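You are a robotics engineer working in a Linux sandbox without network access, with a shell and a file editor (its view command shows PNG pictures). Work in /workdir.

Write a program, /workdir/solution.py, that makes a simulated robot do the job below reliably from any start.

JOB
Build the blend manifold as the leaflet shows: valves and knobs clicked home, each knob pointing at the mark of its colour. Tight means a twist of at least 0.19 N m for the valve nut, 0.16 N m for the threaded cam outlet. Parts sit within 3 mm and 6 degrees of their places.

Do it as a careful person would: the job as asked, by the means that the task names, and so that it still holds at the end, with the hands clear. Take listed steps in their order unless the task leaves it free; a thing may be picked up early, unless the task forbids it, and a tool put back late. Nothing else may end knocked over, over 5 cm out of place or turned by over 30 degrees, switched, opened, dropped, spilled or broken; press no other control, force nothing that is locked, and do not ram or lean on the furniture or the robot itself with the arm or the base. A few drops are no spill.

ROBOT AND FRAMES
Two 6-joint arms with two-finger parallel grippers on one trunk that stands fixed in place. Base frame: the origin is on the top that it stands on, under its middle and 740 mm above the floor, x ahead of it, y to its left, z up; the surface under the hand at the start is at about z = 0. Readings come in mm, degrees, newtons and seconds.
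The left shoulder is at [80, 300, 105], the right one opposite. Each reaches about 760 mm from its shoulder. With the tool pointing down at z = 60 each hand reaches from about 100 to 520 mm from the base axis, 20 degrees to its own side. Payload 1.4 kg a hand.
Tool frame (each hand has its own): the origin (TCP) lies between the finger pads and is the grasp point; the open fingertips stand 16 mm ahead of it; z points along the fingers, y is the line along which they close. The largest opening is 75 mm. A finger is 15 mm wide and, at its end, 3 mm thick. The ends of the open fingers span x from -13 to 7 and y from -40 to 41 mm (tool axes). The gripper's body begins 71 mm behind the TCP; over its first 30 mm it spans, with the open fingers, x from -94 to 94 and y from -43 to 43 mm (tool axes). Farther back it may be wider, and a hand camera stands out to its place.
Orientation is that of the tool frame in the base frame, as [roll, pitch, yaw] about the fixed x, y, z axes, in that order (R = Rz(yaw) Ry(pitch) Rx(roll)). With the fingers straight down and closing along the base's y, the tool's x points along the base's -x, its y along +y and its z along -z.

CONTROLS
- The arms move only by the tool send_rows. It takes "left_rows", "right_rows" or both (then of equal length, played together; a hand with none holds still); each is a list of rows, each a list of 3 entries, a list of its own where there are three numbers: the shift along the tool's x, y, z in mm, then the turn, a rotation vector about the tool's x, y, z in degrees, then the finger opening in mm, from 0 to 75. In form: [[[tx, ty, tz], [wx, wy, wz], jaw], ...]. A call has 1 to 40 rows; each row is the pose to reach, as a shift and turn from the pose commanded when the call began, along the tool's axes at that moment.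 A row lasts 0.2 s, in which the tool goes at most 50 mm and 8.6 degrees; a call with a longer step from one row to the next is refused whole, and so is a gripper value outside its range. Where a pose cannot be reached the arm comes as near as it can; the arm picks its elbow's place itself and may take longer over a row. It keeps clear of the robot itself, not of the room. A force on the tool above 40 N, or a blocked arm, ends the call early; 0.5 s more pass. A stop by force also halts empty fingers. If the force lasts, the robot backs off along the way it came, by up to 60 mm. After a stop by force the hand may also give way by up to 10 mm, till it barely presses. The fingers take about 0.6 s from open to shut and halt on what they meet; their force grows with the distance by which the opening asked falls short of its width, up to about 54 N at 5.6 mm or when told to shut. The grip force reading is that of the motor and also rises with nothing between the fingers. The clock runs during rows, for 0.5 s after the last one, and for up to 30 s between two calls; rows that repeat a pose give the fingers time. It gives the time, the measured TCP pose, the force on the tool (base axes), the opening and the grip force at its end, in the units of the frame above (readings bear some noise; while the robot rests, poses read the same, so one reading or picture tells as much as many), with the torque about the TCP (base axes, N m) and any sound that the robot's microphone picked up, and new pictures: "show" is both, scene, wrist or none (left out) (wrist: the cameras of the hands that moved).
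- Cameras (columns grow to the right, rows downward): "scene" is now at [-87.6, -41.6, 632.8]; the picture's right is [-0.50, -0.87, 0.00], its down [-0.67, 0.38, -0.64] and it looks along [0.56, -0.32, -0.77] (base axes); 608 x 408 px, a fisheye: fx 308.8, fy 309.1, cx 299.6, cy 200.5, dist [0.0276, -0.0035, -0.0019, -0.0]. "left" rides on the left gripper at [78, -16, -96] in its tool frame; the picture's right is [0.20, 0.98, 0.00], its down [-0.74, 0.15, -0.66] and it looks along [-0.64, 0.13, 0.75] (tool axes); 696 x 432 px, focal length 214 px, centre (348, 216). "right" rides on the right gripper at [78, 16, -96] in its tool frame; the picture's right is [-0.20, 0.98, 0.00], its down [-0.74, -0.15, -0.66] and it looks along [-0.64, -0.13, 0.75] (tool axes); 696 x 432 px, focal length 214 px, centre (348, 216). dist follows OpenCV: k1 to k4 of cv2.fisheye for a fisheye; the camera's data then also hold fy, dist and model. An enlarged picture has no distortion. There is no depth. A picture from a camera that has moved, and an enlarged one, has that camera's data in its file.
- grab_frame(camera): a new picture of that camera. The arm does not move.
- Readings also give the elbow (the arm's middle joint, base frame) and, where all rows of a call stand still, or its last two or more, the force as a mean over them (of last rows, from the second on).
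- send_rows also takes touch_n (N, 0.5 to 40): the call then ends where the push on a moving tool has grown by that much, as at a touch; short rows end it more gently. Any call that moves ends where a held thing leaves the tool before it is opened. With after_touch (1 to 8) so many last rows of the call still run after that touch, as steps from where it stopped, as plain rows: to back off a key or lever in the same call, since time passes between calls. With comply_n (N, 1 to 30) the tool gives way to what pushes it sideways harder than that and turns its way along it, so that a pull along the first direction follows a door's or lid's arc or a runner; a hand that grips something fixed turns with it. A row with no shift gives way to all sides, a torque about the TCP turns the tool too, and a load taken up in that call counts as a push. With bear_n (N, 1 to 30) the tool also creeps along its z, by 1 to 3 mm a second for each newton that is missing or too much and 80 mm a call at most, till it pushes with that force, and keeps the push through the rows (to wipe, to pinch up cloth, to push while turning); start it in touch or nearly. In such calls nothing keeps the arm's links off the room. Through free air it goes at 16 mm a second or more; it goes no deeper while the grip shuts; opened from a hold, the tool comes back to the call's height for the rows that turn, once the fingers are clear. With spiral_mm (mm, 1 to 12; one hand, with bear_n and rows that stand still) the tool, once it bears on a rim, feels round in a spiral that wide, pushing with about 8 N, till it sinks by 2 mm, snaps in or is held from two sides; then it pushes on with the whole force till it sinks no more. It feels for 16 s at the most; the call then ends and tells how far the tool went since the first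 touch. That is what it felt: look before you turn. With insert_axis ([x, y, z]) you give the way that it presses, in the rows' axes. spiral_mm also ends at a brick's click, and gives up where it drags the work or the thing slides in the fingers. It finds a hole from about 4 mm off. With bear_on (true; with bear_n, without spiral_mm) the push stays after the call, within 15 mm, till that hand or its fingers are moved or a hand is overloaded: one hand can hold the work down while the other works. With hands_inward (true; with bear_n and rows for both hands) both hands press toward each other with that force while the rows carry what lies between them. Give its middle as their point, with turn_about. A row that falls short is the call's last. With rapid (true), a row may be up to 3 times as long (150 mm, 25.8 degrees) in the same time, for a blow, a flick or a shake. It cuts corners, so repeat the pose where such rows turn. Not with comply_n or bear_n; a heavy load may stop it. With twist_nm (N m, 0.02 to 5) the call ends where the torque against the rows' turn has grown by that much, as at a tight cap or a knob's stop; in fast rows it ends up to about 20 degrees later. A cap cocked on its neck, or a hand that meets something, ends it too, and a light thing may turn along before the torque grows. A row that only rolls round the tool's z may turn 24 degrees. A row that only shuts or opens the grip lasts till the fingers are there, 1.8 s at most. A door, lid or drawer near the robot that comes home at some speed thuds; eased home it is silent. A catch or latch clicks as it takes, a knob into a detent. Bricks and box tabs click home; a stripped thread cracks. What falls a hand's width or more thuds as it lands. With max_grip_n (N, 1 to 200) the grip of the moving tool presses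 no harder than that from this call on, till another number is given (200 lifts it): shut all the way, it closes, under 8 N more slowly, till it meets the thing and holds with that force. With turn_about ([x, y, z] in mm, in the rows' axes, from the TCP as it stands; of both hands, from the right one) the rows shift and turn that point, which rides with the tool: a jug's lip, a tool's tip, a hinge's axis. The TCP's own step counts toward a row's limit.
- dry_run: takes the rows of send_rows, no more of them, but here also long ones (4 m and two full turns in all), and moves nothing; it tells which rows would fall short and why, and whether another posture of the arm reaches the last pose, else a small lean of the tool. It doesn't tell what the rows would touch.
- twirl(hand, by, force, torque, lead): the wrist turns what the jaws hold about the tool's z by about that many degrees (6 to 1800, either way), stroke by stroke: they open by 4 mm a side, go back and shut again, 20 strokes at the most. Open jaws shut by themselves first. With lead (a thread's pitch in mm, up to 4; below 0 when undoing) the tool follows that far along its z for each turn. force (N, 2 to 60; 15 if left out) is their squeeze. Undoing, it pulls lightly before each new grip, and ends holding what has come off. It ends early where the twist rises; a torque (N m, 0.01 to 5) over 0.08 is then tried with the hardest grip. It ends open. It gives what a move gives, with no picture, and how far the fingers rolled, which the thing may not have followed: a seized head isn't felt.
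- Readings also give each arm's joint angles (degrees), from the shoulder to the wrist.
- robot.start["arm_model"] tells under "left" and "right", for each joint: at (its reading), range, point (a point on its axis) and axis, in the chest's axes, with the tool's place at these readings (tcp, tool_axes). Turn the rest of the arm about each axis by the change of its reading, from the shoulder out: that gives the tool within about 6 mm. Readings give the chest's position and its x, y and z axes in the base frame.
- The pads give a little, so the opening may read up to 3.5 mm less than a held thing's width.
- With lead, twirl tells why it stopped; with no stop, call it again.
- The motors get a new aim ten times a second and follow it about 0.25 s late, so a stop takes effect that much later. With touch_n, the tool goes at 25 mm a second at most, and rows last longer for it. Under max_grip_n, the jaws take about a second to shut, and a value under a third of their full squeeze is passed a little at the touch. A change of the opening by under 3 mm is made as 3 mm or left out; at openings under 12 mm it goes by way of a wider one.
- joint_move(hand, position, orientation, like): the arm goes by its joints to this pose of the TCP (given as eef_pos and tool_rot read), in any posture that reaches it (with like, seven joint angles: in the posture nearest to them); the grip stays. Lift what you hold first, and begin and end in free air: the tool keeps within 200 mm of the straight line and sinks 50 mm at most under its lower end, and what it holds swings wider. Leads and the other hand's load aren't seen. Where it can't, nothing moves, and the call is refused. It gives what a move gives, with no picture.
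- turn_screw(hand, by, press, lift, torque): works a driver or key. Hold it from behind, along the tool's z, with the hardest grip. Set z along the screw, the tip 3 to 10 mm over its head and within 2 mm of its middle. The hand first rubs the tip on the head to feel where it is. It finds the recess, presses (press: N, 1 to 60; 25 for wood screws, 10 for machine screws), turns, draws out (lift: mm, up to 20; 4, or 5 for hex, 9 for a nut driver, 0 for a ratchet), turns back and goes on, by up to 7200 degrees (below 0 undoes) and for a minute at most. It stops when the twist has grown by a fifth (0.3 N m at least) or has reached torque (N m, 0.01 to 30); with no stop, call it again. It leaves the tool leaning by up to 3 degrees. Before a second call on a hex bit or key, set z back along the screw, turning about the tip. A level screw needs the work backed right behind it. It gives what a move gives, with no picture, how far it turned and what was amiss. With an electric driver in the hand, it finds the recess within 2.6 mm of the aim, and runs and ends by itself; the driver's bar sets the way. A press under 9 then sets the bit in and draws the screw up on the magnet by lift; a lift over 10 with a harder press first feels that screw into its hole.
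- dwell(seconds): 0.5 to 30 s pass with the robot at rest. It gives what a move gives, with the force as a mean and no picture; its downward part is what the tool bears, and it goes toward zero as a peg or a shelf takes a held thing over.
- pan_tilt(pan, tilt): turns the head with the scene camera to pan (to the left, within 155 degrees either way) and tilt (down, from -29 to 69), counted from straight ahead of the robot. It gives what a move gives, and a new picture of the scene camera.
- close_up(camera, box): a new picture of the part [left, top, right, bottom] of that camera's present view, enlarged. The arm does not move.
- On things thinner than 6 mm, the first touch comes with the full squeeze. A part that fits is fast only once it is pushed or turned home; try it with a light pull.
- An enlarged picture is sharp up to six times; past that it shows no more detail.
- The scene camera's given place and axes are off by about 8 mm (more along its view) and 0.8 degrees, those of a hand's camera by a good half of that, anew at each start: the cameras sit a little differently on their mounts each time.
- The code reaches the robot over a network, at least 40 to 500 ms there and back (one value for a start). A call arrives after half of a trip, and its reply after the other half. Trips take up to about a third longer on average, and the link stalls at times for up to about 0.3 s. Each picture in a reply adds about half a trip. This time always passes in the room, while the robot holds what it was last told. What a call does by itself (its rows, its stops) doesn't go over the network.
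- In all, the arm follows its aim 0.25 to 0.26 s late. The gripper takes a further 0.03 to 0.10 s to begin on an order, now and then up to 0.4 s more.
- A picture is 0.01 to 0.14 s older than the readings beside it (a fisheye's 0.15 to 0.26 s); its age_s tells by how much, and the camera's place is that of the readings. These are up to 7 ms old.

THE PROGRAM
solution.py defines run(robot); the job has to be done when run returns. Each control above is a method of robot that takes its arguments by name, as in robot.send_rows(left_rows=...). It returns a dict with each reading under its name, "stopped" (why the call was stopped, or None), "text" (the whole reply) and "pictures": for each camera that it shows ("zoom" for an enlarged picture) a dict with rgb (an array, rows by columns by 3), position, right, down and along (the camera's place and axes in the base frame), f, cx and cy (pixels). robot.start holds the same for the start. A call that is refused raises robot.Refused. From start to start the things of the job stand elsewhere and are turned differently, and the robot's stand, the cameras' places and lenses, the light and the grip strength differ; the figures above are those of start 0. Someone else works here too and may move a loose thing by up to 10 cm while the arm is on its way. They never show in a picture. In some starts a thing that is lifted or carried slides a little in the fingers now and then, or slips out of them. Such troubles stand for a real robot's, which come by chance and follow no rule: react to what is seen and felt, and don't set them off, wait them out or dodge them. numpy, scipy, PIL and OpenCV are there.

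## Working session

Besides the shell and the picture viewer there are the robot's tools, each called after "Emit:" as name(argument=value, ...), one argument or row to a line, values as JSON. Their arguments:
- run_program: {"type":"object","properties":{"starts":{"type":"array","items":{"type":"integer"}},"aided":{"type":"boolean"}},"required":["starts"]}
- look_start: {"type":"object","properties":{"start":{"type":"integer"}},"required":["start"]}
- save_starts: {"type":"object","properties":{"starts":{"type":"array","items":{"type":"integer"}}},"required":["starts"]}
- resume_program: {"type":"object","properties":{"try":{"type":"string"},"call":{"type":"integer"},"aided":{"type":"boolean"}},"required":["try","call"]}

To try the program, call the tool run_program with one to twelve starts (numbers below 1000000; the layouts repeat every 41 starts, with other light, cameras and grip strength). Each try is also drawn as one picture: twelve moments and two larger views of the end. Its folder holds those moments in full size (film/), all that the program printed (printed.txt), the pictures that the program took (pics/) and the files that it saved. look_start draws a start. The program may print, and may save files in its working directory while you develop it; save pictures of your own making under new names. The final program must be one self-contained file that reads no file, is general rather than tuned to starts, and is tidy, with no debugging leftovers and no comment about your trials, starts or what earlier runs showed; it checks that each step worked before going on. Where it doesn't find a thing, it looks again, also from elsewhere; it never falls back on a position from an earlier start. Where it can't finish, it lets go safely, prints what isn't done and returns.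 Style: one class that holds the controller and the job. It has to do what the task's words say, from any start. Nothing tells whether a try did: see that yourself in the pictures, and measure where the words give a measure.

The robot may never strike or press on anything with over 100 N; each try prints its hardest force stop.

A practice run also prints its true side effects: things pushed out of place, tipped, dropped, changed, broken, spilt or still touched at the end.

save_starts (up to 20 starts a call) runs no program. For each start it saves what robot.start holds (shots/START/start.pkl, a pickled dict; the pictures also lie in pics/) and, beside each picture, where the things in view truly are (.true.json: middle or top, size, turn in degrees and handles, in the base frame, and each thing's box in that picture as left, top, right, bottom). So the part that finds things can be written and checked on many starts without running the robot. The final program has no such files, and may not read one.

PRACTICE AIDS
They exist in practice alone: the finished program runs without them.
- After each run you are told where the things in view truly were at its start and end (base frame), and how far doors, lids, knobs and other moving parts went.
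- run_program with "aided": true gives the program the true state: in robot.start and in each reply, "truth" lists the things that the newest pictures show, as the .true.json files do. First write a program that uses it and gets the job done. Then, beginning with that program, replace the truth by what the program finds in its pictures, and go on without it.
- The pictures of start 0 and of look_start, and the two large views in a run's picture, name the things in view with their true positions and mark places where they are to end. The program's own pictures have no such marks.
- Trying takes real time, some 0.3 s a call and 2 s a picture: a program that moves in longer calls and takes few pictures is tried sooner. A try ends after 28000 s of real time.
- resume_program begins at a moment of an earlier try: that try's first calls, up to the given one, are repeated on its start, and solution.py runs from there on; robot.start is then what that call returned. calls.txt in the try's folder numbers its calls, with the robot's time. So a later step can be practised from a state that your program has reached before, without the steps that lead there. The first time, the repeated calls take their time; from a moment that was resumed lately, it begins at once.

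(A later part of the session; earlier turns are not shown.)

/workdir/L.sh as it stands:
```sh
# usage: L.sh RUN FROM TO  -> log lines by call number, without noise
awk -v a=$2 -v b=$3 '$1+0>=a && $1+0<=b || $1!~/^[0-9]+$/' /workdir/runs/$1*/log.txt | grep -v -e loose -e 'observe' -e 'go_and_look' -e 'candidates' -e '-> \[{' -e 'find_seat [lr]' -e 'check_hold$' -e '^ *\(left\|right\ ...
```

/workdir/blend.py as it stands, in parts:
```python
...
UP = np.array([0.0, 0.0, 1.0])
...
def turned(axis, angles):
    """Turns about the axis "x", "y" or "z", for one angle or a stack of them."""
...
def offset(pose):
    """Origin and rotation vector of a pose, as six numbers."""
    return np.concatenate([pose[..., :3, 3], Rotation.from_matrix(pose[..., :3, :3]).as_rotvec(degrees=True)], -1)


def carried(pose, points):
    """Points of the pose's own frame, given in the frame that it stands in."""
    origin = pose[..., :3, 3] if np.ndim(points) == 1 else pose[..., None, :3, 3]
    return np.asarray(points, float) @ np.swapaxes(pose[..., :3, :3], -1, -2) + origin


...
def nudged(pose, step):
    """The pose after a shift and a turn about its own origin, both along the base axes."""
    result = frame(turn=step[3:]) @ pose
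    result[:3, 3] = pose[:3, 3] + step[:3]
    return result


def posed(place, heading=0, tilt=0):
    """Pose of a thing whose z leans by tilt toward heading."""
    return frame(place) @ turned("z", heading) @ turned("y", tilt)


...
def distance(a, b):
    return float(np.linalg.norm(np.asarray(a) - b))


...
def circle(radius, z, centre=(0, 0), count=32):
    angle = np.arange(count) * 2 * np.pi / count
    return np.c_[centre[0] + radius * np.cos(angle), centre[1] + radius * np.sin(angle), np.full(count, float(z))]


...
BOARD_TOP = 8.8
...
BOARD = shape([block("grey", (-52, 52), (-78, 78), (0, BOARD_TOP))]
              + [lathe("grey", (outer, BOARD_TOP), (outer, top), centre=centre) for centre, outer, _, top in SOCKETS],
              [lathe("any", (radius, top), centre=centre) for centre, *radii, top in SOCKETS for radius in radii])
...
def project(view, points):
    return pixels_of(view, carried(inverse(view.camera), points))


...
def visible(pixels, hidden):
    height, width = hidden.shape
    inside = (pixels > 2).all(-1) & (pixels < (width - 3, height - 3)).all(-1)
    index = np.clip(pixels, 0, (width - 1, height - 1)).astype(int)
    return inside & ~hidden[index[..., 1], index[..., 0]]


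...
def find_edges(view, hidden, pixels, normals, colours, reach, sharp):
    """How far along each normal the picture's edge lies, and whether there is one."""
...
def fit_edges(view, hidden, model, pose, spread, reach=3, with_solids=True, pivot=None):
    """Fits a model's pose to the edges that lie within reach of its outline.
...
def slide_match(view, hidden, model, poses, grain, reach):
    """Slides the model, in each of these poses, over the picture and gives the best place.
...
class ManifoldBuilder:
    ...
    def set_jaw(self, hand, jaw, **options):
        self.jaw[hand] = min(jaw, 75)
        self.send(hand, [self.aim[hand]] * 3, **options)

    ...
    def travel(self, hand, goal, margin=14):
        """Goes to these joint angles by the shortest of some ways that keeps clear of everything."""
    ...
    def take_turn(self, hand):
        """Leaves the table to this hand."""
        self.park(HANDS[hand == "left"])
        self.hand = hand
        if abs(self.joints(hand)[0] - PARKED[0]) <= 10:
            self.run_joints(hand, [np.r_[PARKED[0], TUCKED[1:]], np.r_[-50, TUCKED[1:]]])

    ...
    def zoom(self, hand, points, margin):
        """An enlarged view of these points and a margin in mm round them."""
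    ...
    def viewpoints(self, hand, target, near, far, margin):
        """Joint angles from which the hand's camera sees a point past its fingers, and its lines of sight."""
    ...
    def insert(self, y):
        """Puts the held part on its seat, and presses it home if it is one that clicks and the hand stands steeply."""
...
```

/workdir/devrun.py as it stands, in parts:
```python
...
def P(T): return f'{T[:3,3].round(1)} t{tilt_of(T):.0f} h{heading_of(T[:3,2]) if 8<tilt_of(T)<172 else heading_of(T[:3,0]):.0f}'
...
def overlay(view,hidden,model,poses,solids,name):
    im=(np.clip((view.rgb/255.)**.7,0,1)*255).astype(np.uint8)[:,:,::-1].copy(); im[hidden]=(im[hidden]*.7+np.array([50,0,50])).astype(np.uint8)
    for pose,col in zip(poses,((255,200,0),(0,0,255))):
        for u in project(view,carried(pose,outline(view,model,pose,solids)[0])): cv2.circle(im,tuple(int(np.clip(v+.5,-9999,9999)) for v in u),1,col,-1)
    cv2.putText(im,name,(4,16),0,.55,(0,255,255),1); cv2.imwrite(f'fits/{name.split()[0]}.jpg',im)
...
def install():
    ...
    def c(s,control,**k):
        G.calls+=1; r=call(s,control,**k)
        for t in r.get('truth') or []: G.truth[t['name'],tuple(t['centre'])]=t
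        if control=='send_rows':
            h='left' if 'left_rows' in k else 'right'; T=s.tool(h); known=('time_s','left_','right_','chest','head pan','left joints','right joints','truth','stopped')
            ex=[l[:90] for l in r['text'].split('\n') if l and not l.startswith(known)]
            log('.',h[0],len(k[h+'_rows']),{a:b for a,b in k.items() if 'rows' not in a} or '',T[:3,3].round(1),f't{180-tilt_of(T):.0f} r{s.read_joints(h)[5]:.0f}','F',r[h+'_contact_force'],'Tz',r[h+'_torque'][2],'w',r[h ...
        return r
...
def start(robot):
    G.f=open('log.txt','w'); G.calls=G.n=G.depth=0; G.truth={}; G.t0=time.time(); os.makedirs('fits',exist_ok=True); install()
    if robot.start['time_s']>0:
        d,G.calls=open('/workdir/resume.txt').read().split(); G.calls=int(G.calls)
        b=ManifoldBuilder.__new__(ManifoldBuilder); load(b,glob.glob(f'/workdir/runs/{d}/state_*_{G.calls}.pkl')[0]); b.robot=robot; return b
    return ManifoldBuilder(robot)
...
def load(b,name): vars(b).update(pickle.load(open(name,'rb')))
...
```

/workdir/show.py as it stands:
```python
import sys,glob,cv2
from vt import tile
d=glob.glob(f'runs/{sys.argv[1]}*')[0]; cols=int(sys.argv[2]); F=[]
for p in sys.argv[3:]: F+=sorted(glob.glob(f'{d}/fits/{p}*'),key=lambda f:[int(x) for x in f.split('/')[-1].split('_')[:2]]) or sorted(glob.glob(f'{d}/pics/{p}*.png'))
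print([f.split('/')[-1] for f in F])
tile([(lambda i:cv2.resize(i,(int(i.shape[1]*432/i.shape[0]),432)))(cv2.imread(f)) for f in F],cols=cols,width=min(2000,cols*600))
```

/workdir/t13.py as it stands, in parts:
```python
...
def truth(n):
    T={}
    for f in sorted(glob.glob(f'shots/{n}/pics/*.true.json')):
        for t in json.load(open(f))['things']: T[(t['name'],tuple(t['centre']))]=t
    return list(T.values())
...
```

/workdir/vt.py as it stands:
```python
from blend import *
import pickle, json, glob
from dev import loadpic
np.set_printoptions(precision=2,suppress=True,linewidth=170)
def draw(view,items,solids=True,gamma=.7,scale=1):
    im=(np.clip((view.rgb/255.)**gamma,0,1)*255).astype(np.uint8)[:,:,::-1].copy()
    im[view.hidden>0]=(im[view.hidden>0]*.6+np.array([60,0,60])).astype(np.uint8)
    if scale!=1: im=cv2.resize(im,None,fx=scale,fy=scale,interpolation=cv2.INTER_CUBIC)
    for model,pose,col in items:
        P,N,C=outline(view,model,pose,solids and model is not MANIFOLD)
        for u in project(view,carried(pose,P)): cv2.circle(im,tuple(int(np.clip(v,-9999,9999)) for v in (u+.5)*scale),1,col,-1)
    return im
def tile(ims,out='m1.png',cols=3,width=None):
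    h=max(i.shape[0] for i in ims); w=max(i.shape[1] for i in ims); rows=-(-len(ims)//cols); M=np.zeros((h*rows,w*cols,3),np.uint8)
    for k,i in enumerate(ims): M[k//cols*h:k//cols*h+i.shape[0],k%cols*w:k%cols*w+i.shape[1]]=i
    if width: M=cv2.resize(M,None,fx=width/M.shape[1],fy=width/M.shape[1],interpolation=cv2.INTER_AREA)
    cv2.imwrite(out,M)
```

```bash
cd /workdir && sh L.sh 035 305 372 150 | grep -v -e File -e save -e '~~~' -e raise | grep -v 'match_part s0.[0-6]'
```

```text
 305 === STEP 5 ('valve', -37.5) t 628.6 real 0
 305 attempt 5
 305 bring valve -37.50 None
 305 inspect {kind=valve pose=[401.9 183.4 11.1] t80 h-175}
 306 . r 4 [ 256. -172.6 205.9] t15 r-1 F [-1.5, -1.4, -1.3] Tz -0.02 w 35.5 ['stops so far: 1, the hardest at 40 N']
 307 . r 23 [ -73. -490.3 205.3] t15 r-2 F [0.5, 0.3, -0.6] Tz 0.03 w 35.5 ['stops so far: 1, the hardest at 40 N']
 308 . r 9 [-277.9 -585.7 184.6] t20 r-2 F [4.3, 4.0, -2.6] Tz -0.02 w 35.5 ['stops so far: 1, the hardest at 40 N']
 309 . l 20 [232. 489.9 132. ] t8 r0 F [1.7, 2.3, 0.4] Tz 0.02 w 35.4 ['stops so far: 1, the hardest at 40 N']
 310 . l 11 [423. 230.7 97. ] t25 r21 F [-3.7, -0.7, -0.8] Tz 0.0 w 35.4 ['stops so far: 1, the hardest at 40 N']
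 311 sight_board {name=left}
 312 fit 0312_2_valve match_part s0.93 n 109 [400.3 184.2 12. ] t91 h-175 d [ 0.7 0.2 -2. ] [-5.3 0.7 -1. ]
 312 fit 0312_3_valve match_part s0.81 n 94 [400.6 184.2 11.3] t110 h-168 d [-0.6 0. -0.2] [3.2 0.4 0.7]
 312 fit 0312_4_valve match_part s0.75 n 86 [400.7 184.2 12.2] t80 h-178 d [-0.3 -0.1 0.2] [-1.9 8.3 3.9]
 312 -> {kind=valve pose=[400.3 184.2 12. ] t91 h-175}
 312 plan {kind=valve pose=[400.3 184.2 12. ] t91 h-175} -37.50
 312 -> {hand=left hold=[-5.6 0. 13.1] t110 h-0 stage=None cost=inf}
 312 shove {kind=valve pose=[400.3 184.2 12. ] t91 h-175}
 313 . l 25 [364.2 169.5 57.7] t12 r-99 F [-1.0, -0.3, 1.8] Tz 0.03 w 0.0 ['stops so far: 1, the hardest at 40 N']
 314 . l 20 {'touch_n': 7} [364.7 170.5 17.9] t11 r-99 F [-1.4, 0.4, -0.6] Tz 0.03 w 0.0 ['stops so far: 1, the hardest at 40 N']
 315 . l 20 {'touch_n': 12} [416.1 190.2 18. ] t11 r-107 F [-0.9, -0.4, -0.6] Tz 0.01 w 0.0 ['stops so far: 1, the hardest at 40 N']
 316 . l 2 [409.8 187.3 17.2] t11 r-107 F [2.7, -1.1, 0.8] Tz -0.03 w 0.0 ['stops so far: 1, the hardest at 40 N']
 317 . l 4 [411.9 186.1 49.6] t11 r-107 F [0.7, 0.7, -0.8] Tz -0.02 w 0.0 ['stops so far: 1, the hardest at 40 N']
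 317 inspect {kind=valve pose=[442.5 199.8 12. ] t91 h-175}
 318 . l 6 [425.3 190.8 93.1] t19 r-76 F [-1.6, 0.3, -0.8] Tz -0.02 w 0.0 ['stops so far: 1, the hardest at 40 N']
 319 sight_board {name=left}
 319 fit 0319_5_other sight_board s0.24 n 144 [244.2 111.8 -3.6] t0 h-5 d [ 1.3 0.7 -3.4] [ 0.2 0. -0.4]
 320 fit 0320_7_valve match_part s0.97 n 103 [443.6 185.7 13.9] t71 h169 d [ 1.2 0. -0.1] [ 11.1 -18.7 -1. ]
 320 fit 0320_9_valve match_part s0.96 n 102 [443.8 185.5 13.3] t71 h169 d [-0.4 0.8 1.3] [-3.5 -0.5 0.8]
 320 -> {kind=valve pose=[443.8 185.5 13.3] t71 h169}
 320 plan {kind=valve pose=[443.8 185.5 13.3] t71 h169} -37.50
 320 -> {hand=left hold=[-5.6 0. 13.1] t110 h-0 stage=[400. 100. 12.] t72 h180 cost=8.15}
 320 pick {kind=valve pose=[443.8 185.5 13.3] t71 h169} left [-5.6 0. 13.1] t110 h-0
 320 grip {kind=valve pose=[443.8 185.5 13.3] t71 h169} left [-5.6 0. 13.1] t110 h-0
 321 . l 14 [438.1 187.4 62.4] t2 r4 F [-4.5, 0.1, -1.2] Tz -0.01 w 35.0 ['stops so far: 1, the hardest at 40 N']
 322 fit 0322_10_valve grip s0.96 n 86 [443.2 186.6 12.6] t71 h169 d [ 0.9 -0.2 -0.7] [-0.2 -0.3 0.1]
 322 settle left [437.4 187.7 41.5] t179 h169
 323 . l 3 [434.9 187.8 43.4] t1 r5 F [0.1, -0.9, 0.4] Tz -0.04 w 35.0 ['stops so far: 1, the hardest at 40 N']
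 324 . l 2 [435.9 187.6 42.1] t1 r5 F [-2.9, 0.4, -0.3] Tz -0.02 w 35.0 ['stops so far: 1, the hardest at 40 N']
 325 . l 10 {'touch_n': 7} [437.4 188.6 25.2] t1 r5 F [-3.0, 1.1, 0.4] Tz -0.02 w 35.0 ['stops so far: 1, the hardest at 40 N']
 326 . l 3 {'max_grip_n': 200} [437.5 187.8 25. ] t1 r5 F [-3.0, 0.8, -0.2] Tz -0.01 w 16.7 ['stops so far: 1, the hardest at 40 N']
 326 -> 35.40
 327 . l 4 [439. 187.4 57.6] t1 r5 F [0.3, -0.3, -1.7] Tz 0.0 w 16.7 ['stops so far: 1, the hardest at 40 N']
 328 fit 0328_11_valve check_hold s0.75 n 21 [ -9.5 -0.5 -10.2] t1 h180 d [ 0.6 -0.5 -0.6] [ 0. -0.6 -0. ]
 328 set_down [400. 100. 12.] t72 h180
 329 . l 4 [394. 101.2 58.3] t2 r28 F [4.0, -1.6, 0.8] Tz -0.01 w 16.7 ['stops so far: 1, the hardest at 40 N']
 330 fit 0330_12_valve check_hold s0.67 n 18 [ -9.3 -0.6 -10.3] t0 h180 d [ 0. -0. 0.1] [ 0.1 -0. -0. ]
 331 . l 3 [391.7 100.8 38.1] t2 r28 F [1.9, -2.0, -0.1] Tz -0.01 w 16.7 ['stops so far: 1, the hardest at 40 N']
 332 . l 11 {'touch_n': 7} [392.4 100.1 25.3] t2 r28 F [-2.1, 1.1, 0.0] Tz 0.02 w 16.7 STOP10: touch
 333 . l 5 {'touch_n': 12} [392.5 101.2 24.2] t3 r28 F [2.6, -1.0, 10.5] Tz -0.04 w 16.7 ['stops so far: 1, the hardest at 40 N']
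 334 . l 2 [392.5 101.2 24.4] t2 r28 F [-3.3, 1.7, 3.3] Tz -0.06 w 16.7 ['stops so far: 1, the hardest at 40 N']
 334 let_go left 35.40
 335 . l 3 [392.3 100.6 25.1] t3 r28 F [1.2, -1.6, 0.6] Tz -0.01 w 35.5 ['stops so far: 1, the hardest at 40 N']
 336 . l 5 [392.9 101.4 56.5] t3 r29 F [0.4, 0.1, -0.2] Tz -0.04 w 35.5 ['stops so far: 1, the hardest at 40 N']
 336 -> {kind=valve pose=[400. 100. 12.] t72 h180}
 336 inspect {kind=valve pose=[400. 100. 12.] t72 h180}
 337 . l 7 [407.4 182.1 75.4] t20 r36 F [2.3, -0.4, 0.6] Tz 0.01 w 35.5 ['stops so far: 1, the hardest at 40 N']
 338 sight_board {name=left}
 338 fit 0338_13_other sight_board s0.38 n 52 [244.5 115.3 -1.3] t0 h-6 d [ 2.9 4.6 -1.2] [-0. 0. -1.]
 339 fit 0339_15_valve match_part s0.97 n 107 [397.6 100.9 12.2] t72 h180 d [ 0.3 -0.6 -1.8] [ 0.2 -17.6 -0. ]
 339 fit 0339_17_valve match_part s0.97 n 107 [397.9 100.7 11.6] t70 h179 d [ 0.3 -0.1 -0.4] [ 0.9 -1.5 1.6]
 339 -> {kind=valve pose=[397.9 100.7 11.6] t70 h179}
 339 plan {kind=valve pose=[397.9 100.7 11.6] t70 h179} -37.50
 339 -> {hand=right hold=[-1.9 0. 14.4] t150 h-0 stage=None cost=3.81}
 339 pick {kind=valve pose=[397.9 100.7 11.6] t70 h179} right [-1.9 0. 14.4] t150 h-0
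 339 grip {kind=valve pose=[397.9 100.7 11.6] t70 h179} right [-1.9 0. 14.4] t150 h-0
 340 . l 8 [289.9 269.7 205.2] t15 r1 F [0.3, -0.5, 0.4] Tz 0.02 w 35.5 ['stops so far: 1, the hardest at 40 N']
 341 . l 28 [-280.8 581.7 180.4] t20 r0 F [-1.6, 1.5, 2.3] Tz 0.01 w 35.5 ['stops so far: 1, the hardest at 40 N']
 342 . r 20 [ 209.5 -474.1 199.7] t15 r-2 F [0.1, -0.5, -0.1] Tz -0.03 w 35.5 ['stops so far: 1, the hardest at 40 N']
 343 . r 23 [379. 102.5 58.1] t40 r50 F [0.2, 0.4, 1.4] Tz -0.03 w 35.5 ['stops so far: 1, the hardest at 40 N']
 344 fit 0344_18_valve grip s0.54 n 34 [438. 91.8 13.3] t70 h179 d [ 0.8 -1.7 1.7] [ 0.2 0. -0.1]
 344 settle right [427.1 92. 38.9] t140 h-1
 345 . r 6 [426.3 91. 37.2] t40 r45 F [-1.9, -3.1, 0.0] Tz -0.04 w 35.5 ['stops so far: 1, the hardest at 40 N']
 346 . r 9 {'touch_n': 7} [427.3 92.2 23.6] t41 r45 F [-0.7, 0.1, 2.1] Tz -0.01 w 35.5 ['stops so far: 1, the hardest at 40 N']
 347 . r 3 {'max_grip_n': 200} [428. 93.5 22.4] t41 r45 F [2.4, 3.7, 2.0] Tz 0.0 w 18.0 ['stops so far: 1, the hardest at 40 N']
 347 -> 35.40
 348 . r 4 [428.2 92.9 52.3] t41 r44 F [3.4, 3.3, -0.6] Tz -0.02 w 18.0 ['stops so far: 1, the hardest at 40 N']
 349 fit 0349_19_valve check_hold s0.14 n 5 [ -5.5 -0.1 -13.7] t1 h-180 d [ 0.2 -0.1 0.1] [0. 0.7 0. ]
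 349 insert -37.50
 350 . r 21 [426. 88.6 54.5] t41 r42 F [0.5, 1.2, 0.2] Tz -0.01 w 0.0 STOP1: the held thing left the tool; the comma ['stops so far: 1, the hardest at
 350 SETBACK the valve slipped in the fingers
 350 Setback: the valve slipped in the fingers.
 350 recover
 351 . r 3 [426. 88.6 54.5] t41 r42 F [-0.1, -1.3, -1.2] Tz 0.0 w 12.1 ['stops so far: 1, the hardest at 40 N']
 352 . r 4 [426. 90.1 89.5] t41 r42 F [-0.8, -1.7, -1.0] Tz 0.03 w 12.1 ['stops so far: 1, the hardest at 40 N']
 352 attempt 5
 352 examine valve -37.50
 353 . r 9 [ 324.8 -172.6 134.4] t14 r20 F [-1.8, 0.2, -2.3] Tz -0.05 w 12.1 ['stops so far: 1, the hardest at 40 N']
 354 fit 0354_20_man find_seat s0.95 n 207 [ 303.7 -201.5 -0.6] t0 h0 d [ 0.6 0.1 -0.6] [-0. 0. -0.1]
 355 ratio 0.46920538
 355 bring valve -37.50 None
 356 . r 5 [ 263.2 -183.8 203.9] t15 r-1 F [-1.2, -0.2, -2.3] Tz -0.01 w 12.1 ['stops so far: 1, the hardest at 40 N']
 357 . r 23 [ -99.8 -472. 203.7] t15 r-2 F [0.7, 0.9, -2.2] Tz 0.06 w 12.1 ['stops so far: 1, the hardest at 40 N']
 358 . r 8 [-279.9 -583.8 180.2] t20 r-2 F [3.6, 3.0, -2.8] Tz 0.05 w 12.1 ['stops so far: 1, the hardest at 40 N']
 372 inspect {kind=valve pose=[311.1 21.3 11.2] t110 h82}
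blend.Setback: a step has failed again and again
```

```bash
cd /workdir && sed -i "s/'stopped')$/'stopped','stops so')/" devrun.py && python show.py 035 3 0319_5 0338_13 0344_18 0349_19 && python - <<'E'
import t13
for n in range(30):
    t=t13.truth(n)
    try: print(n,[ (round(x['centre'][0]),round(x['centre'][1])) for x in t if 'board' in x['name']],end='; ')
    except Exception as e: print(type(t),e); break
E
```

```text
['0319_5_other.jpg', '0338_13_other.jpg', '0344_18_valve.jpg', '0349_19_valve.jpg']
0 [(253, 111)]; 1 [(330, 45)]; 2 [(325, 160)]; 3 [(322, 181)]; 4 [(388, 159)]; 5 [(294, 81)]; 6 [(348, 63)]; 7 [(189, 110)]; 8 [(330, 45)]; 9 [(368, 162)]; 10 [(230, 169)]; 11 [(201, -7)]; 12 [(210, 82)]; 13 [(149, 62)]; 14 [(238, 86)]; 15 [(211, 33)]; 16 [(343, 128)]; 17 [(234, 55)]; 18 [(232, 119)]; 19 [(280, 195)]; 20 [(312, 89)]; 21 [(330, 145)]; 22 [(167, -34)]; 23 [(260, 161)]; 24 [(189, 69)]; 25 [(390, 83)]; 26 [(208, -53)]; 27 [(250, 53)]; 28 [(235, 127)]; 29 [(234, 87)]; 
```

View /workdir/m1.png

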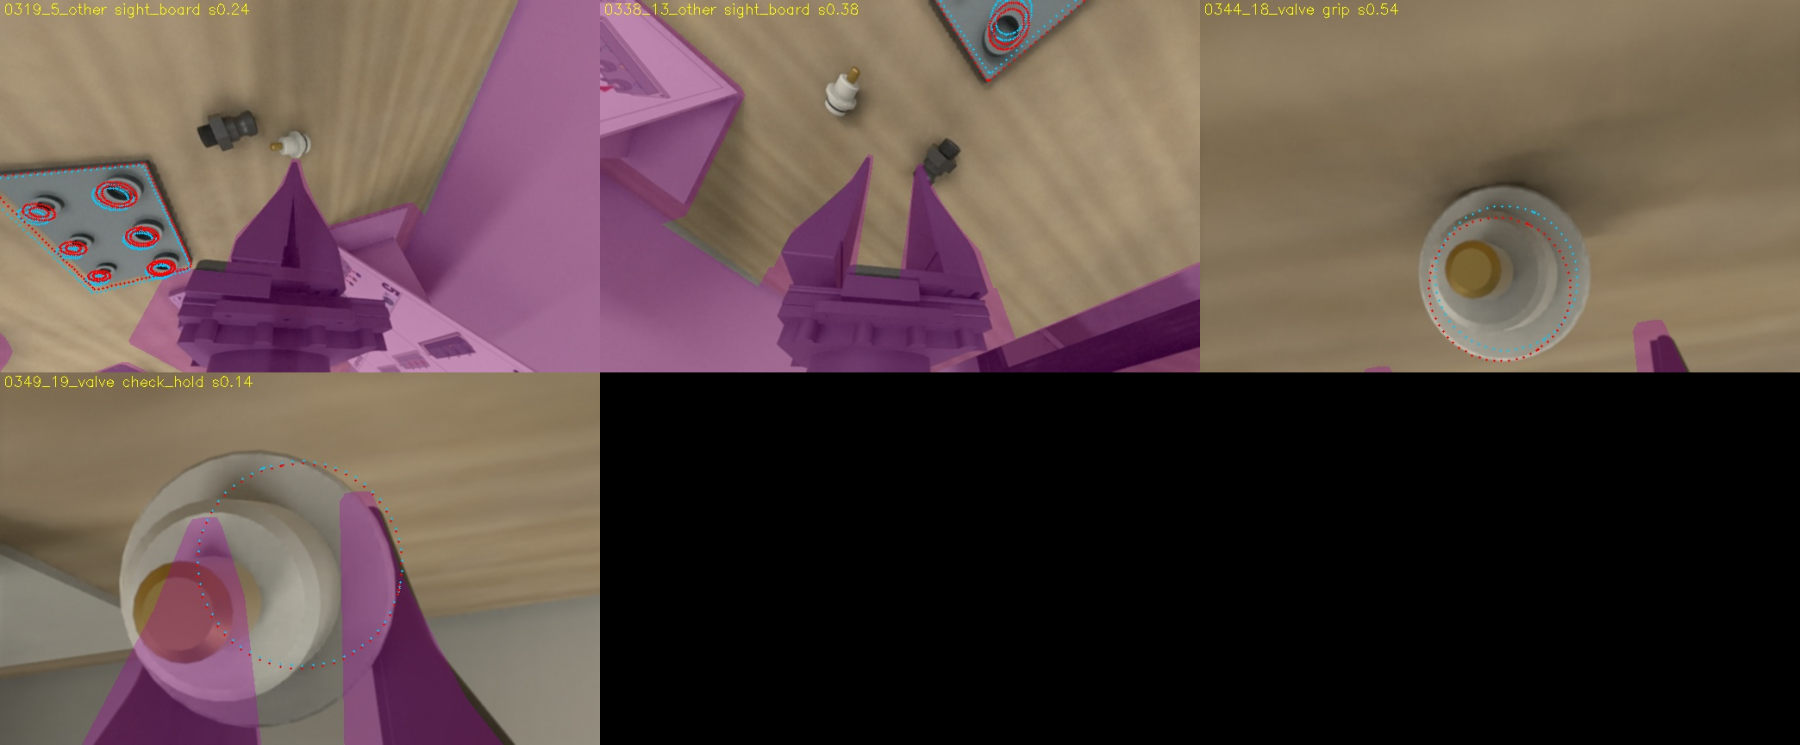

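```bash
cd /workdir && python - <<'E'
import t13,glob
for n in (0,1,2,5,6,15): print([x for x in t13.truth(n) if 'board' in x['name']][0])
E
ls runs/02[5-9]_* -d; ls runs/029_start0
```

```text
{'name': 'manifold parts board', 'centre': [253.0, 111.0, 9.0], 'size': [156.0, 104.0, 17.0], 'yaw': -95.0, 'tilt': 0, 'foot_top_z': [0.0, 17.0], 'box': [130, 273, 208, 347]}
{'name': 'manifold parts board', 'centre': [330.0, 45.0, 9.0], 'size': [156.0, 104.0, 17.0], 'yaw': -90.0, 'tilt': 0, 'foot_top_z': [0.0, 17.0], 'box': [191, 103, 265, 156]}
{'name': 'manifold parts board', 'centre': [325.0, 160.0, 9.0], 'size': [156.0, 104.0, 17.0], 'yaw': -89.0, 'tilt': 0, 'foot_top_z': [0.0, 17.0], 'box': [123, 191, 191, 254]}
{'name': 'manifold parts board', 'centre': [294.0, 81.0, 9.0], 'size': [156.0, 104.0, 17.0], 'yaw': -100.0, 'tilt': 0, 'foot_top_z': [0.0, 17.0], 'box': [152, 308, 226, 369]}
{'name': 'manifold parts board', 'centre': [348.0, 63.0, 9.0], 'size': [156.0, 104.0, 17.0], 'yaw': -104.0, 'tilt': 0, 'foot_top_z': [0.0, 17.0], 'box': [237, 117, 311, 167]}
{'name': 'manifold parts board', 'centre': [211.0, 33.0, 9.0], 'size': [156.0, 104.0, 17.0], 'yaw': -44.0, 'tilt': 0, 'foot_top_z': [0.0, 17.0], 'box': [202, 139, 281, 218]}
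runs/025_start0
runs/026_start0
runs/026_start15
runs/026_start16
runs/026_start2
runs/026_start22
runs/026_start24
runs/026_start25
runs/026_start4
runs/027_start0
runs/028_start0
runs/029_start15
runs/029_start17
runs/029_start2
runs/029_start22
runs/029_start24
runs/029_start4
runs/029_start5
runs/029_start6ls: cannot access 'runs/029_start0': No such file or directory
```

```bash
cd /workdir && cat > solution.py <<'E'
import sys; sys.path.insert(0,'/workdir')
from devrun import *
def run(robot):
    b=start(robot); hand='left'; b.take_turn(hand); b.set_jaw(hand,75); V=[]
    joints, sights, _ = b.viewpoints(hand, carried(b.board, (0, 0, BOARD_TOP)), 170, 330, 60)
    steep = np.argsort(-sights[:, 2] / np.linalg.norm(sights, axis=1))[:max(len(joints) * 2 // 3, 12)]
    joints, chosen = joints[steep], [0]
    scaled = joints / (20, 20, 25, 25, 25, 60)
    while len(chosen) < 9: chosen.append(np.argmax(np.linalg.norm(scaled[:, None] - scaled[chosen], axis=2).min(1)))
    for j in joints[chosen]:
        b.travel(hand,j,55); V.append(b.zoom(hand,carried(b.board,BOARD.points),25))
    pickle.dump(V,open('views.pkl','wb'))
E
echo "032_start0 305" > resume.txt
```

```text
(no output)
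```

Emit:
resume_program(
  try="032_start0",
  call=305,
)

```text
start 0: the program ran to its end; ended at 701 s after 26 calls; force stops 0; side effects: none; picture: runs/036_start0/film.png
truly, at the start (base frame, mm): check ball middle [476.0, 63.0, 8.0], turned -139.0 degrees; metering valve middle [304.0, 201.0, 14.0], turned 130.0 degrees; valve nut middle [337.0, -437.0, 9.0], turned 37.0 degrees; blue knob middle [281.0, -708.0, 10.0], turned 76.0 degrees; metering valve middle [411.0, 132.0, 14.0], turned -174.0 degrees; valve nut middle [423.0, -329.0, 9.0], turned 15.0 degrees; yellow knob middle [194.0, -427.0, 10.0], turned 56.0 degrees; metering valve middle [301.0, 74.0, 23.0], turned -61.0 degrees; valve nut middle [242.0, -505.0, 9.0], turned -99.0 degrees; green knob middle [340.0, -527.0, 10.0], turned 165.0 degrees; threaded cam outlet middle [391.0, 203.0, 14.0], turned 97.0 degrees; manifold parts board middle [253.0, 111.0, 9.0], turned -95.0 degrees; leaflet middle [581.0, -203.0, 133.0], turned -90.0 degrees
truly, at the end (base frame, mm): metering valve middle [300.0, -92.0, 70.0], turned 58.0 degrees; valve nut middle [337.0, -437.0, 9.0], turned 37.0 degrees; blue knob middle [281.0, -708.0, 10.0], turned 76.0 degrees; metering valve middle [407.0, 177.0, 14.0], turned 95.0 degrees; valve nut middle [423.0, -329.0, 9.0], turned 15.0 degrees; yellow knob middle [194.0, -427.0, 10.0], turned 56.0 degrees; metering valve middle [300.0, -167.0, 71.0], turned 51.0 degrees; valve nut middle [242.0, -505.0, 9.0], turned -99.0 degrees; green knob middle [340.0, -527.0, 10.0], turned 165.0 degrees; threaded cam outlet middle [391.0, 203.0, 14.0], turned 97.0 degrees; manifold parts board middle [253.0, 109.0, 9.0], turned -96.0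 degrees
```

```bash
cd /workdir && cat > t28.py <<'E'
from devrun import *
import devrun
V=pickle.load(open('runs/036_start0/views.pkl','rb')); os.makedirs('runs/tmp/fits',exist_ok=True); os.chdir('runs/tmp'); os.system('rm -f fits/*')
T=posed((254.4,113.3,0),-6)
for i,v in enumerate(V):
    m=slide_match(v,v.hidden,BOARD,T@turned('z',(-5,0,5)),3,45)
    f=fit_edges(v,v.hidden,BOARD,m.pose,(12,12,12,2.5,2.5,2.5),8,True,v.camera[:3,3])
    print(i,round(f.support,2),f.hits,P(f.pose),offset(f.pose)[3:],round(distance(v.camera[:3,3],T[:3,3])))
    overlay(v,v.hidden,BOARD,(f.pose,f.pose),True,f'0000_{i} x')
E
python t28.py; python show.py tmp 2 0000_0 0000_3 0000_5 0000_8
```

```text
0 0.7 422 [253.2 111.2   0.9] t1 h-6 [ 0.1  1.  -5.5] 263
1 0.61 384 [247.  116.2  -5.7] t1 h-6 [ 1.3  0.5 -5.7] 309
2 0.66 366 [252.9 114.5  -1.8] t1 h-5 [ 0.6  0.5 -5.4] 255
3 0.64 404 [252.5 115.1  -3.5] t1 h-5 [ 0.7  0.3 -5.4] 319
4 0.68 414 [250.5 114.3  -4.5] t1 h-5 [ 0.4  1.2 -5.4] 242
5 0.8 480 [252.2 111.2  -0.7] t1 h-6 [-0.4  1.3 -5.9] 235
6 0.75 462 [251.7 112.2   0.4] t2 h-6 [ 0.5  1.9 -5.9] 225
7 0.66 414 [253.2 115.4  -3.8] t1 h-5 [ 0.9  0.9 -5.4] 315
8 0.69 430 [249.8 114.1  -4.6] t1 h-6 [ 0.1  1.3 -5.7] 228Traceback (most recent call last):
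  File "/workdir/show.py", line 4, in <module>
    for p in sys.argv[3:]: F+=sorted(glob.glob(f'{d}/fits/{p}*'),key=lambda f:[int(x) for x in f.split('/')[-1].split('_')[:2]]) or sorted(glob.glob(f'{d}/pics/{p}*.png'))
                              ~~~~~~^^^^^^^^^^^^^^^^^^^^^^^^^^^^^^^^^^^^^^^^^^^^^^^^^^^^^^^^^^^^^^^^^^^^^^^^^^^^^^^^^^^^^^^^^^^^
  File "/workdir/show.py", line 4, in <lambda>
    for p in sys.argv[3:]: F+=sorted(glob.glob(f'{d}/fits/{p}*'),key=lambda f:[int(x) for x in f.split('/')[-1].split('_')[:2]]) or sorted(glob.glob(f'{d}/pics/{p}*.png'))
                                                                               ~~~^^^
ValueError: invalid literal for int() with base 10: '0.jpg'
```

View /workdir/m1.png

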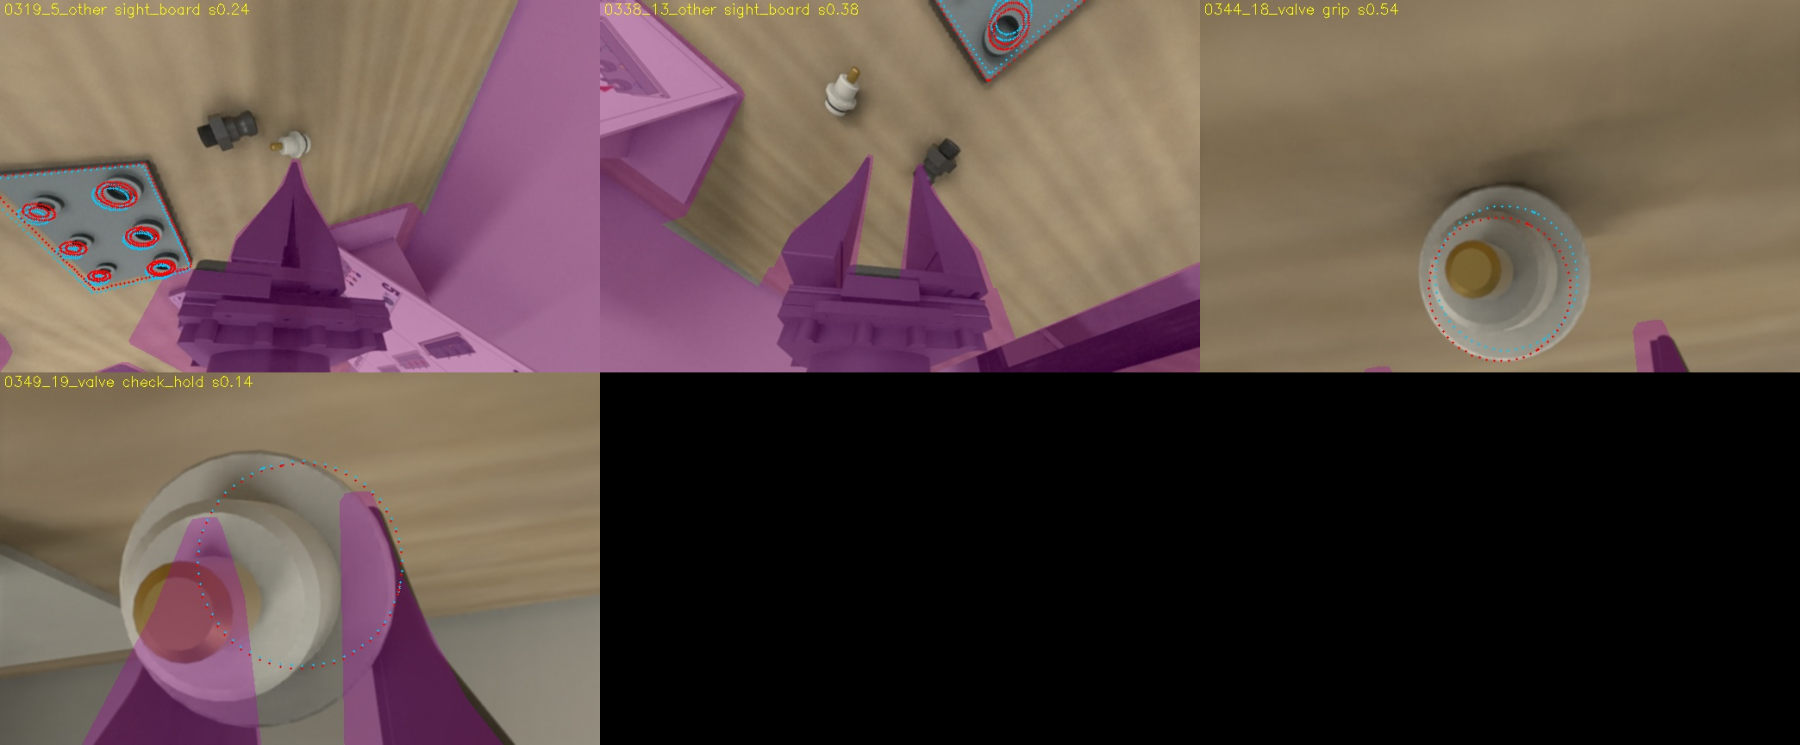

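```bash
cd /workdir && sed -i "s/0000_{i} x/0000_{i}_b x/" t28.py && python t28.py >/dev/null; python show.py tmp 2 0000_0 0000_3 0000_5 0000_8
```

```text
['0000_0_b.jpg', '0000_3_b.jpg', '0000_5_b.jpg', '0000_8_b.jpg']
```

View /workdir/m1.png

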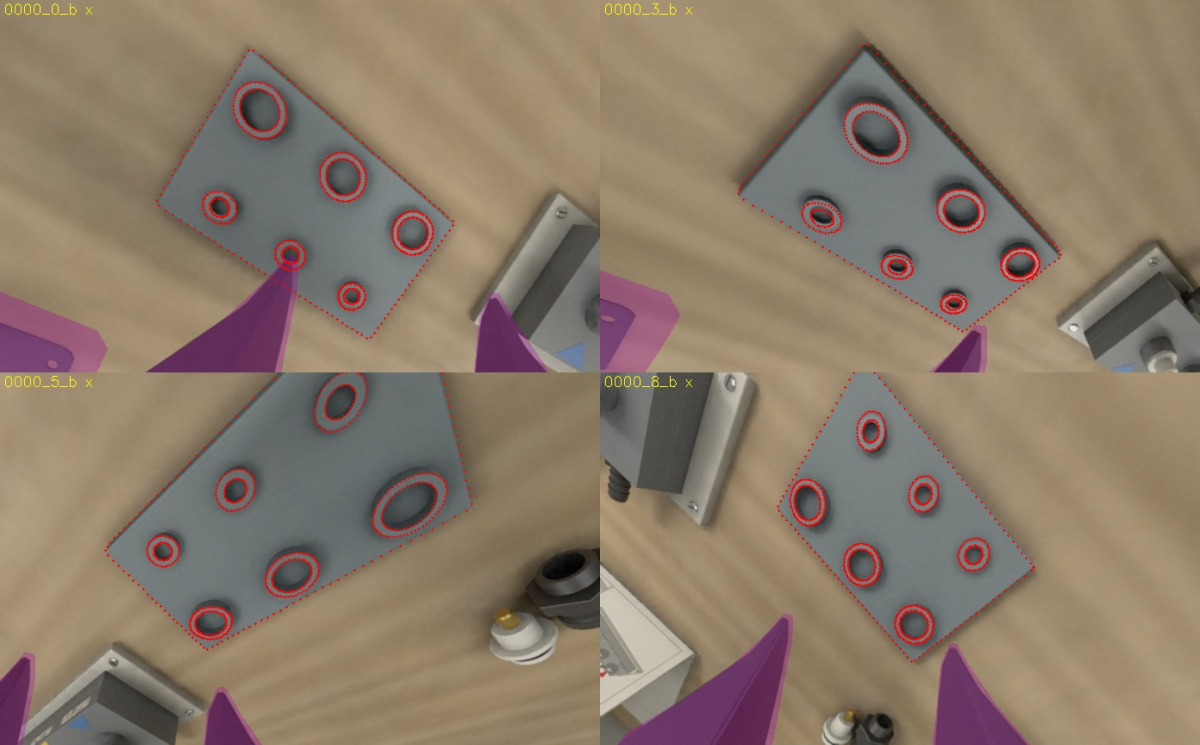

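```bash
cd /workdir && cat > t29.py <<'E'
from devrun import *
from scipy.optimize import least_squares
V=pickle.load(open('runs/036_start0/views.pkl','rb'))
def model(p):
    top,x1,p1,o1,i1,x2,p2,o2,i2,t2=p
    S=[((x,pi*n),o,i,t) for x,pi,o,i,t in((x1,p1,o1,i1,17),(x2,p2,o2,i2,t2)) for n in(-1,0,1)]
    rect=np.array([(-52,-78),(52,-78),(52,78),(-52,78),(-52,-78.)]); R=np.vstack([np.linspace(a,b,42)[1:-1] for a,b in zip(rect,rect[1:])])
    N=np.repeat([(0,-1,0),(1,0,0),(0,1,0),(-1,0,0)],40,0)
    P=[np.c_[R,np.full(len(R),top)]]; Ns=[N]
    for c,o,i,t in S:
        for r in(o,i): P.append(circle(r,t,c)); Ns.append(circle(1,0))
    return np.vstack(P),np.vstack(Ns).astype(float)
p=np.array([8.8,27.3,56,14,10.5,-31.7,47.5,9.2,5.3,15.5]); T=posed((254.4,113.3,0),-6); Ts=[]
for v in V:
    m=slide_match(v,v.hidden,BOARD,T@turned('z',(-5,0,5)),3,45)
    Ts.append(fit_edges(v,v.hidden,BOARD,m.pose,(12,12,12,2.5,2.5,2.5),8,True,v.camera[:3,3]).pose)
np.set_printoptions(precision=2)
for it in range(6):
    Pm,N=model(p); D=[]
    for v,t in zip(V,Ts):
        u=project(v,carried(t,Pm)); tg=project(v,carried(t,Pm+.1*np.cross(UP,N)))-u; n=np.c_[tg[:,1],-tg[:,0]]; n/=np.linalg.norm(n,axis=1)[:,None]
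        s,g=find_edges(v,v.hidden,u,n,np.full(len(u),'any'),3 if it<3 else 2,True); g&=visible(u,v.hidden); D.append((u+s[:,None]*n,n,g))
    def res(x):
        Pm,_=model(x[:10]); return np.concatenate([((project(v,carried(nudged(t,x[10+6*k:16+6*k]),Pm))-u)*n).sum(1)[g] for k,(v,t,(u,n,g)) in enumerate(zip(V,Ts,D))])
    r=least_squares(res,np.r_[p,np.zeros(6*len(V))],loss='cauchy',f_scale=.4); p=r.x[:10]; Ts=[nudged(t,r.x[10+6*k:16+6*k]) for k,t in enumerate(Ts)]
    print(p,len(r.fun),np.median(abs(r.fun)).round(2))
for t in Ts: print(offset(t))
E
python t29.py
```

```text
[  8.77  28.36  56.39  13.82  10.68 -30.12  48.29   8.71   5.38  14.23] 4616 0.19
[  8.73  28.39  56.39  13.82  10.68 -30.07  48.31   8.74   5.45  14.19] 4709 0.18
[  8.74  28.39  56.39  13.82  10.68 -30.07  48.31   8.74   5.45  14.2 ] 4710 0.18
[  8.75  28.39  56.39  13.81  10.68 -30.07  48.31   8.74   5.45  14.2 ] 4690 0.17
[  8.76  28.39  56.39  13.81  10.68 -30.07  48.31   8.74   5.45  14.21] 4692 0.17
[  8.76  28.39  56.39  13.81  10.68 -30.07  48.31   8.74   5.45  14.21] 4691 0.17
[252.52 111.2   -0.63  -0.23  -0.09  -5.55]
[245.2  115.12  -8.09   0.71   0.27  -5.49]
[252.38 115.24  -3.09   0.86  -0.34  -5.44]
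[251.28 114.6   -4.77   0.46  -0.28  -5.3 ]
[249.87 114.3   -5.67   0.12  -0.07  -5.43]
[252.3  110.84  -2.14  -0.    -0.28  -5.52]
[251.68 112.2   -1.01   0.26   0.18  -5.96]
[252.62 115.43  -5.05   0.32  -0.49  -5.32]
[249.46 113.87  -5.71   0.23  -0.04  -5.48]
```

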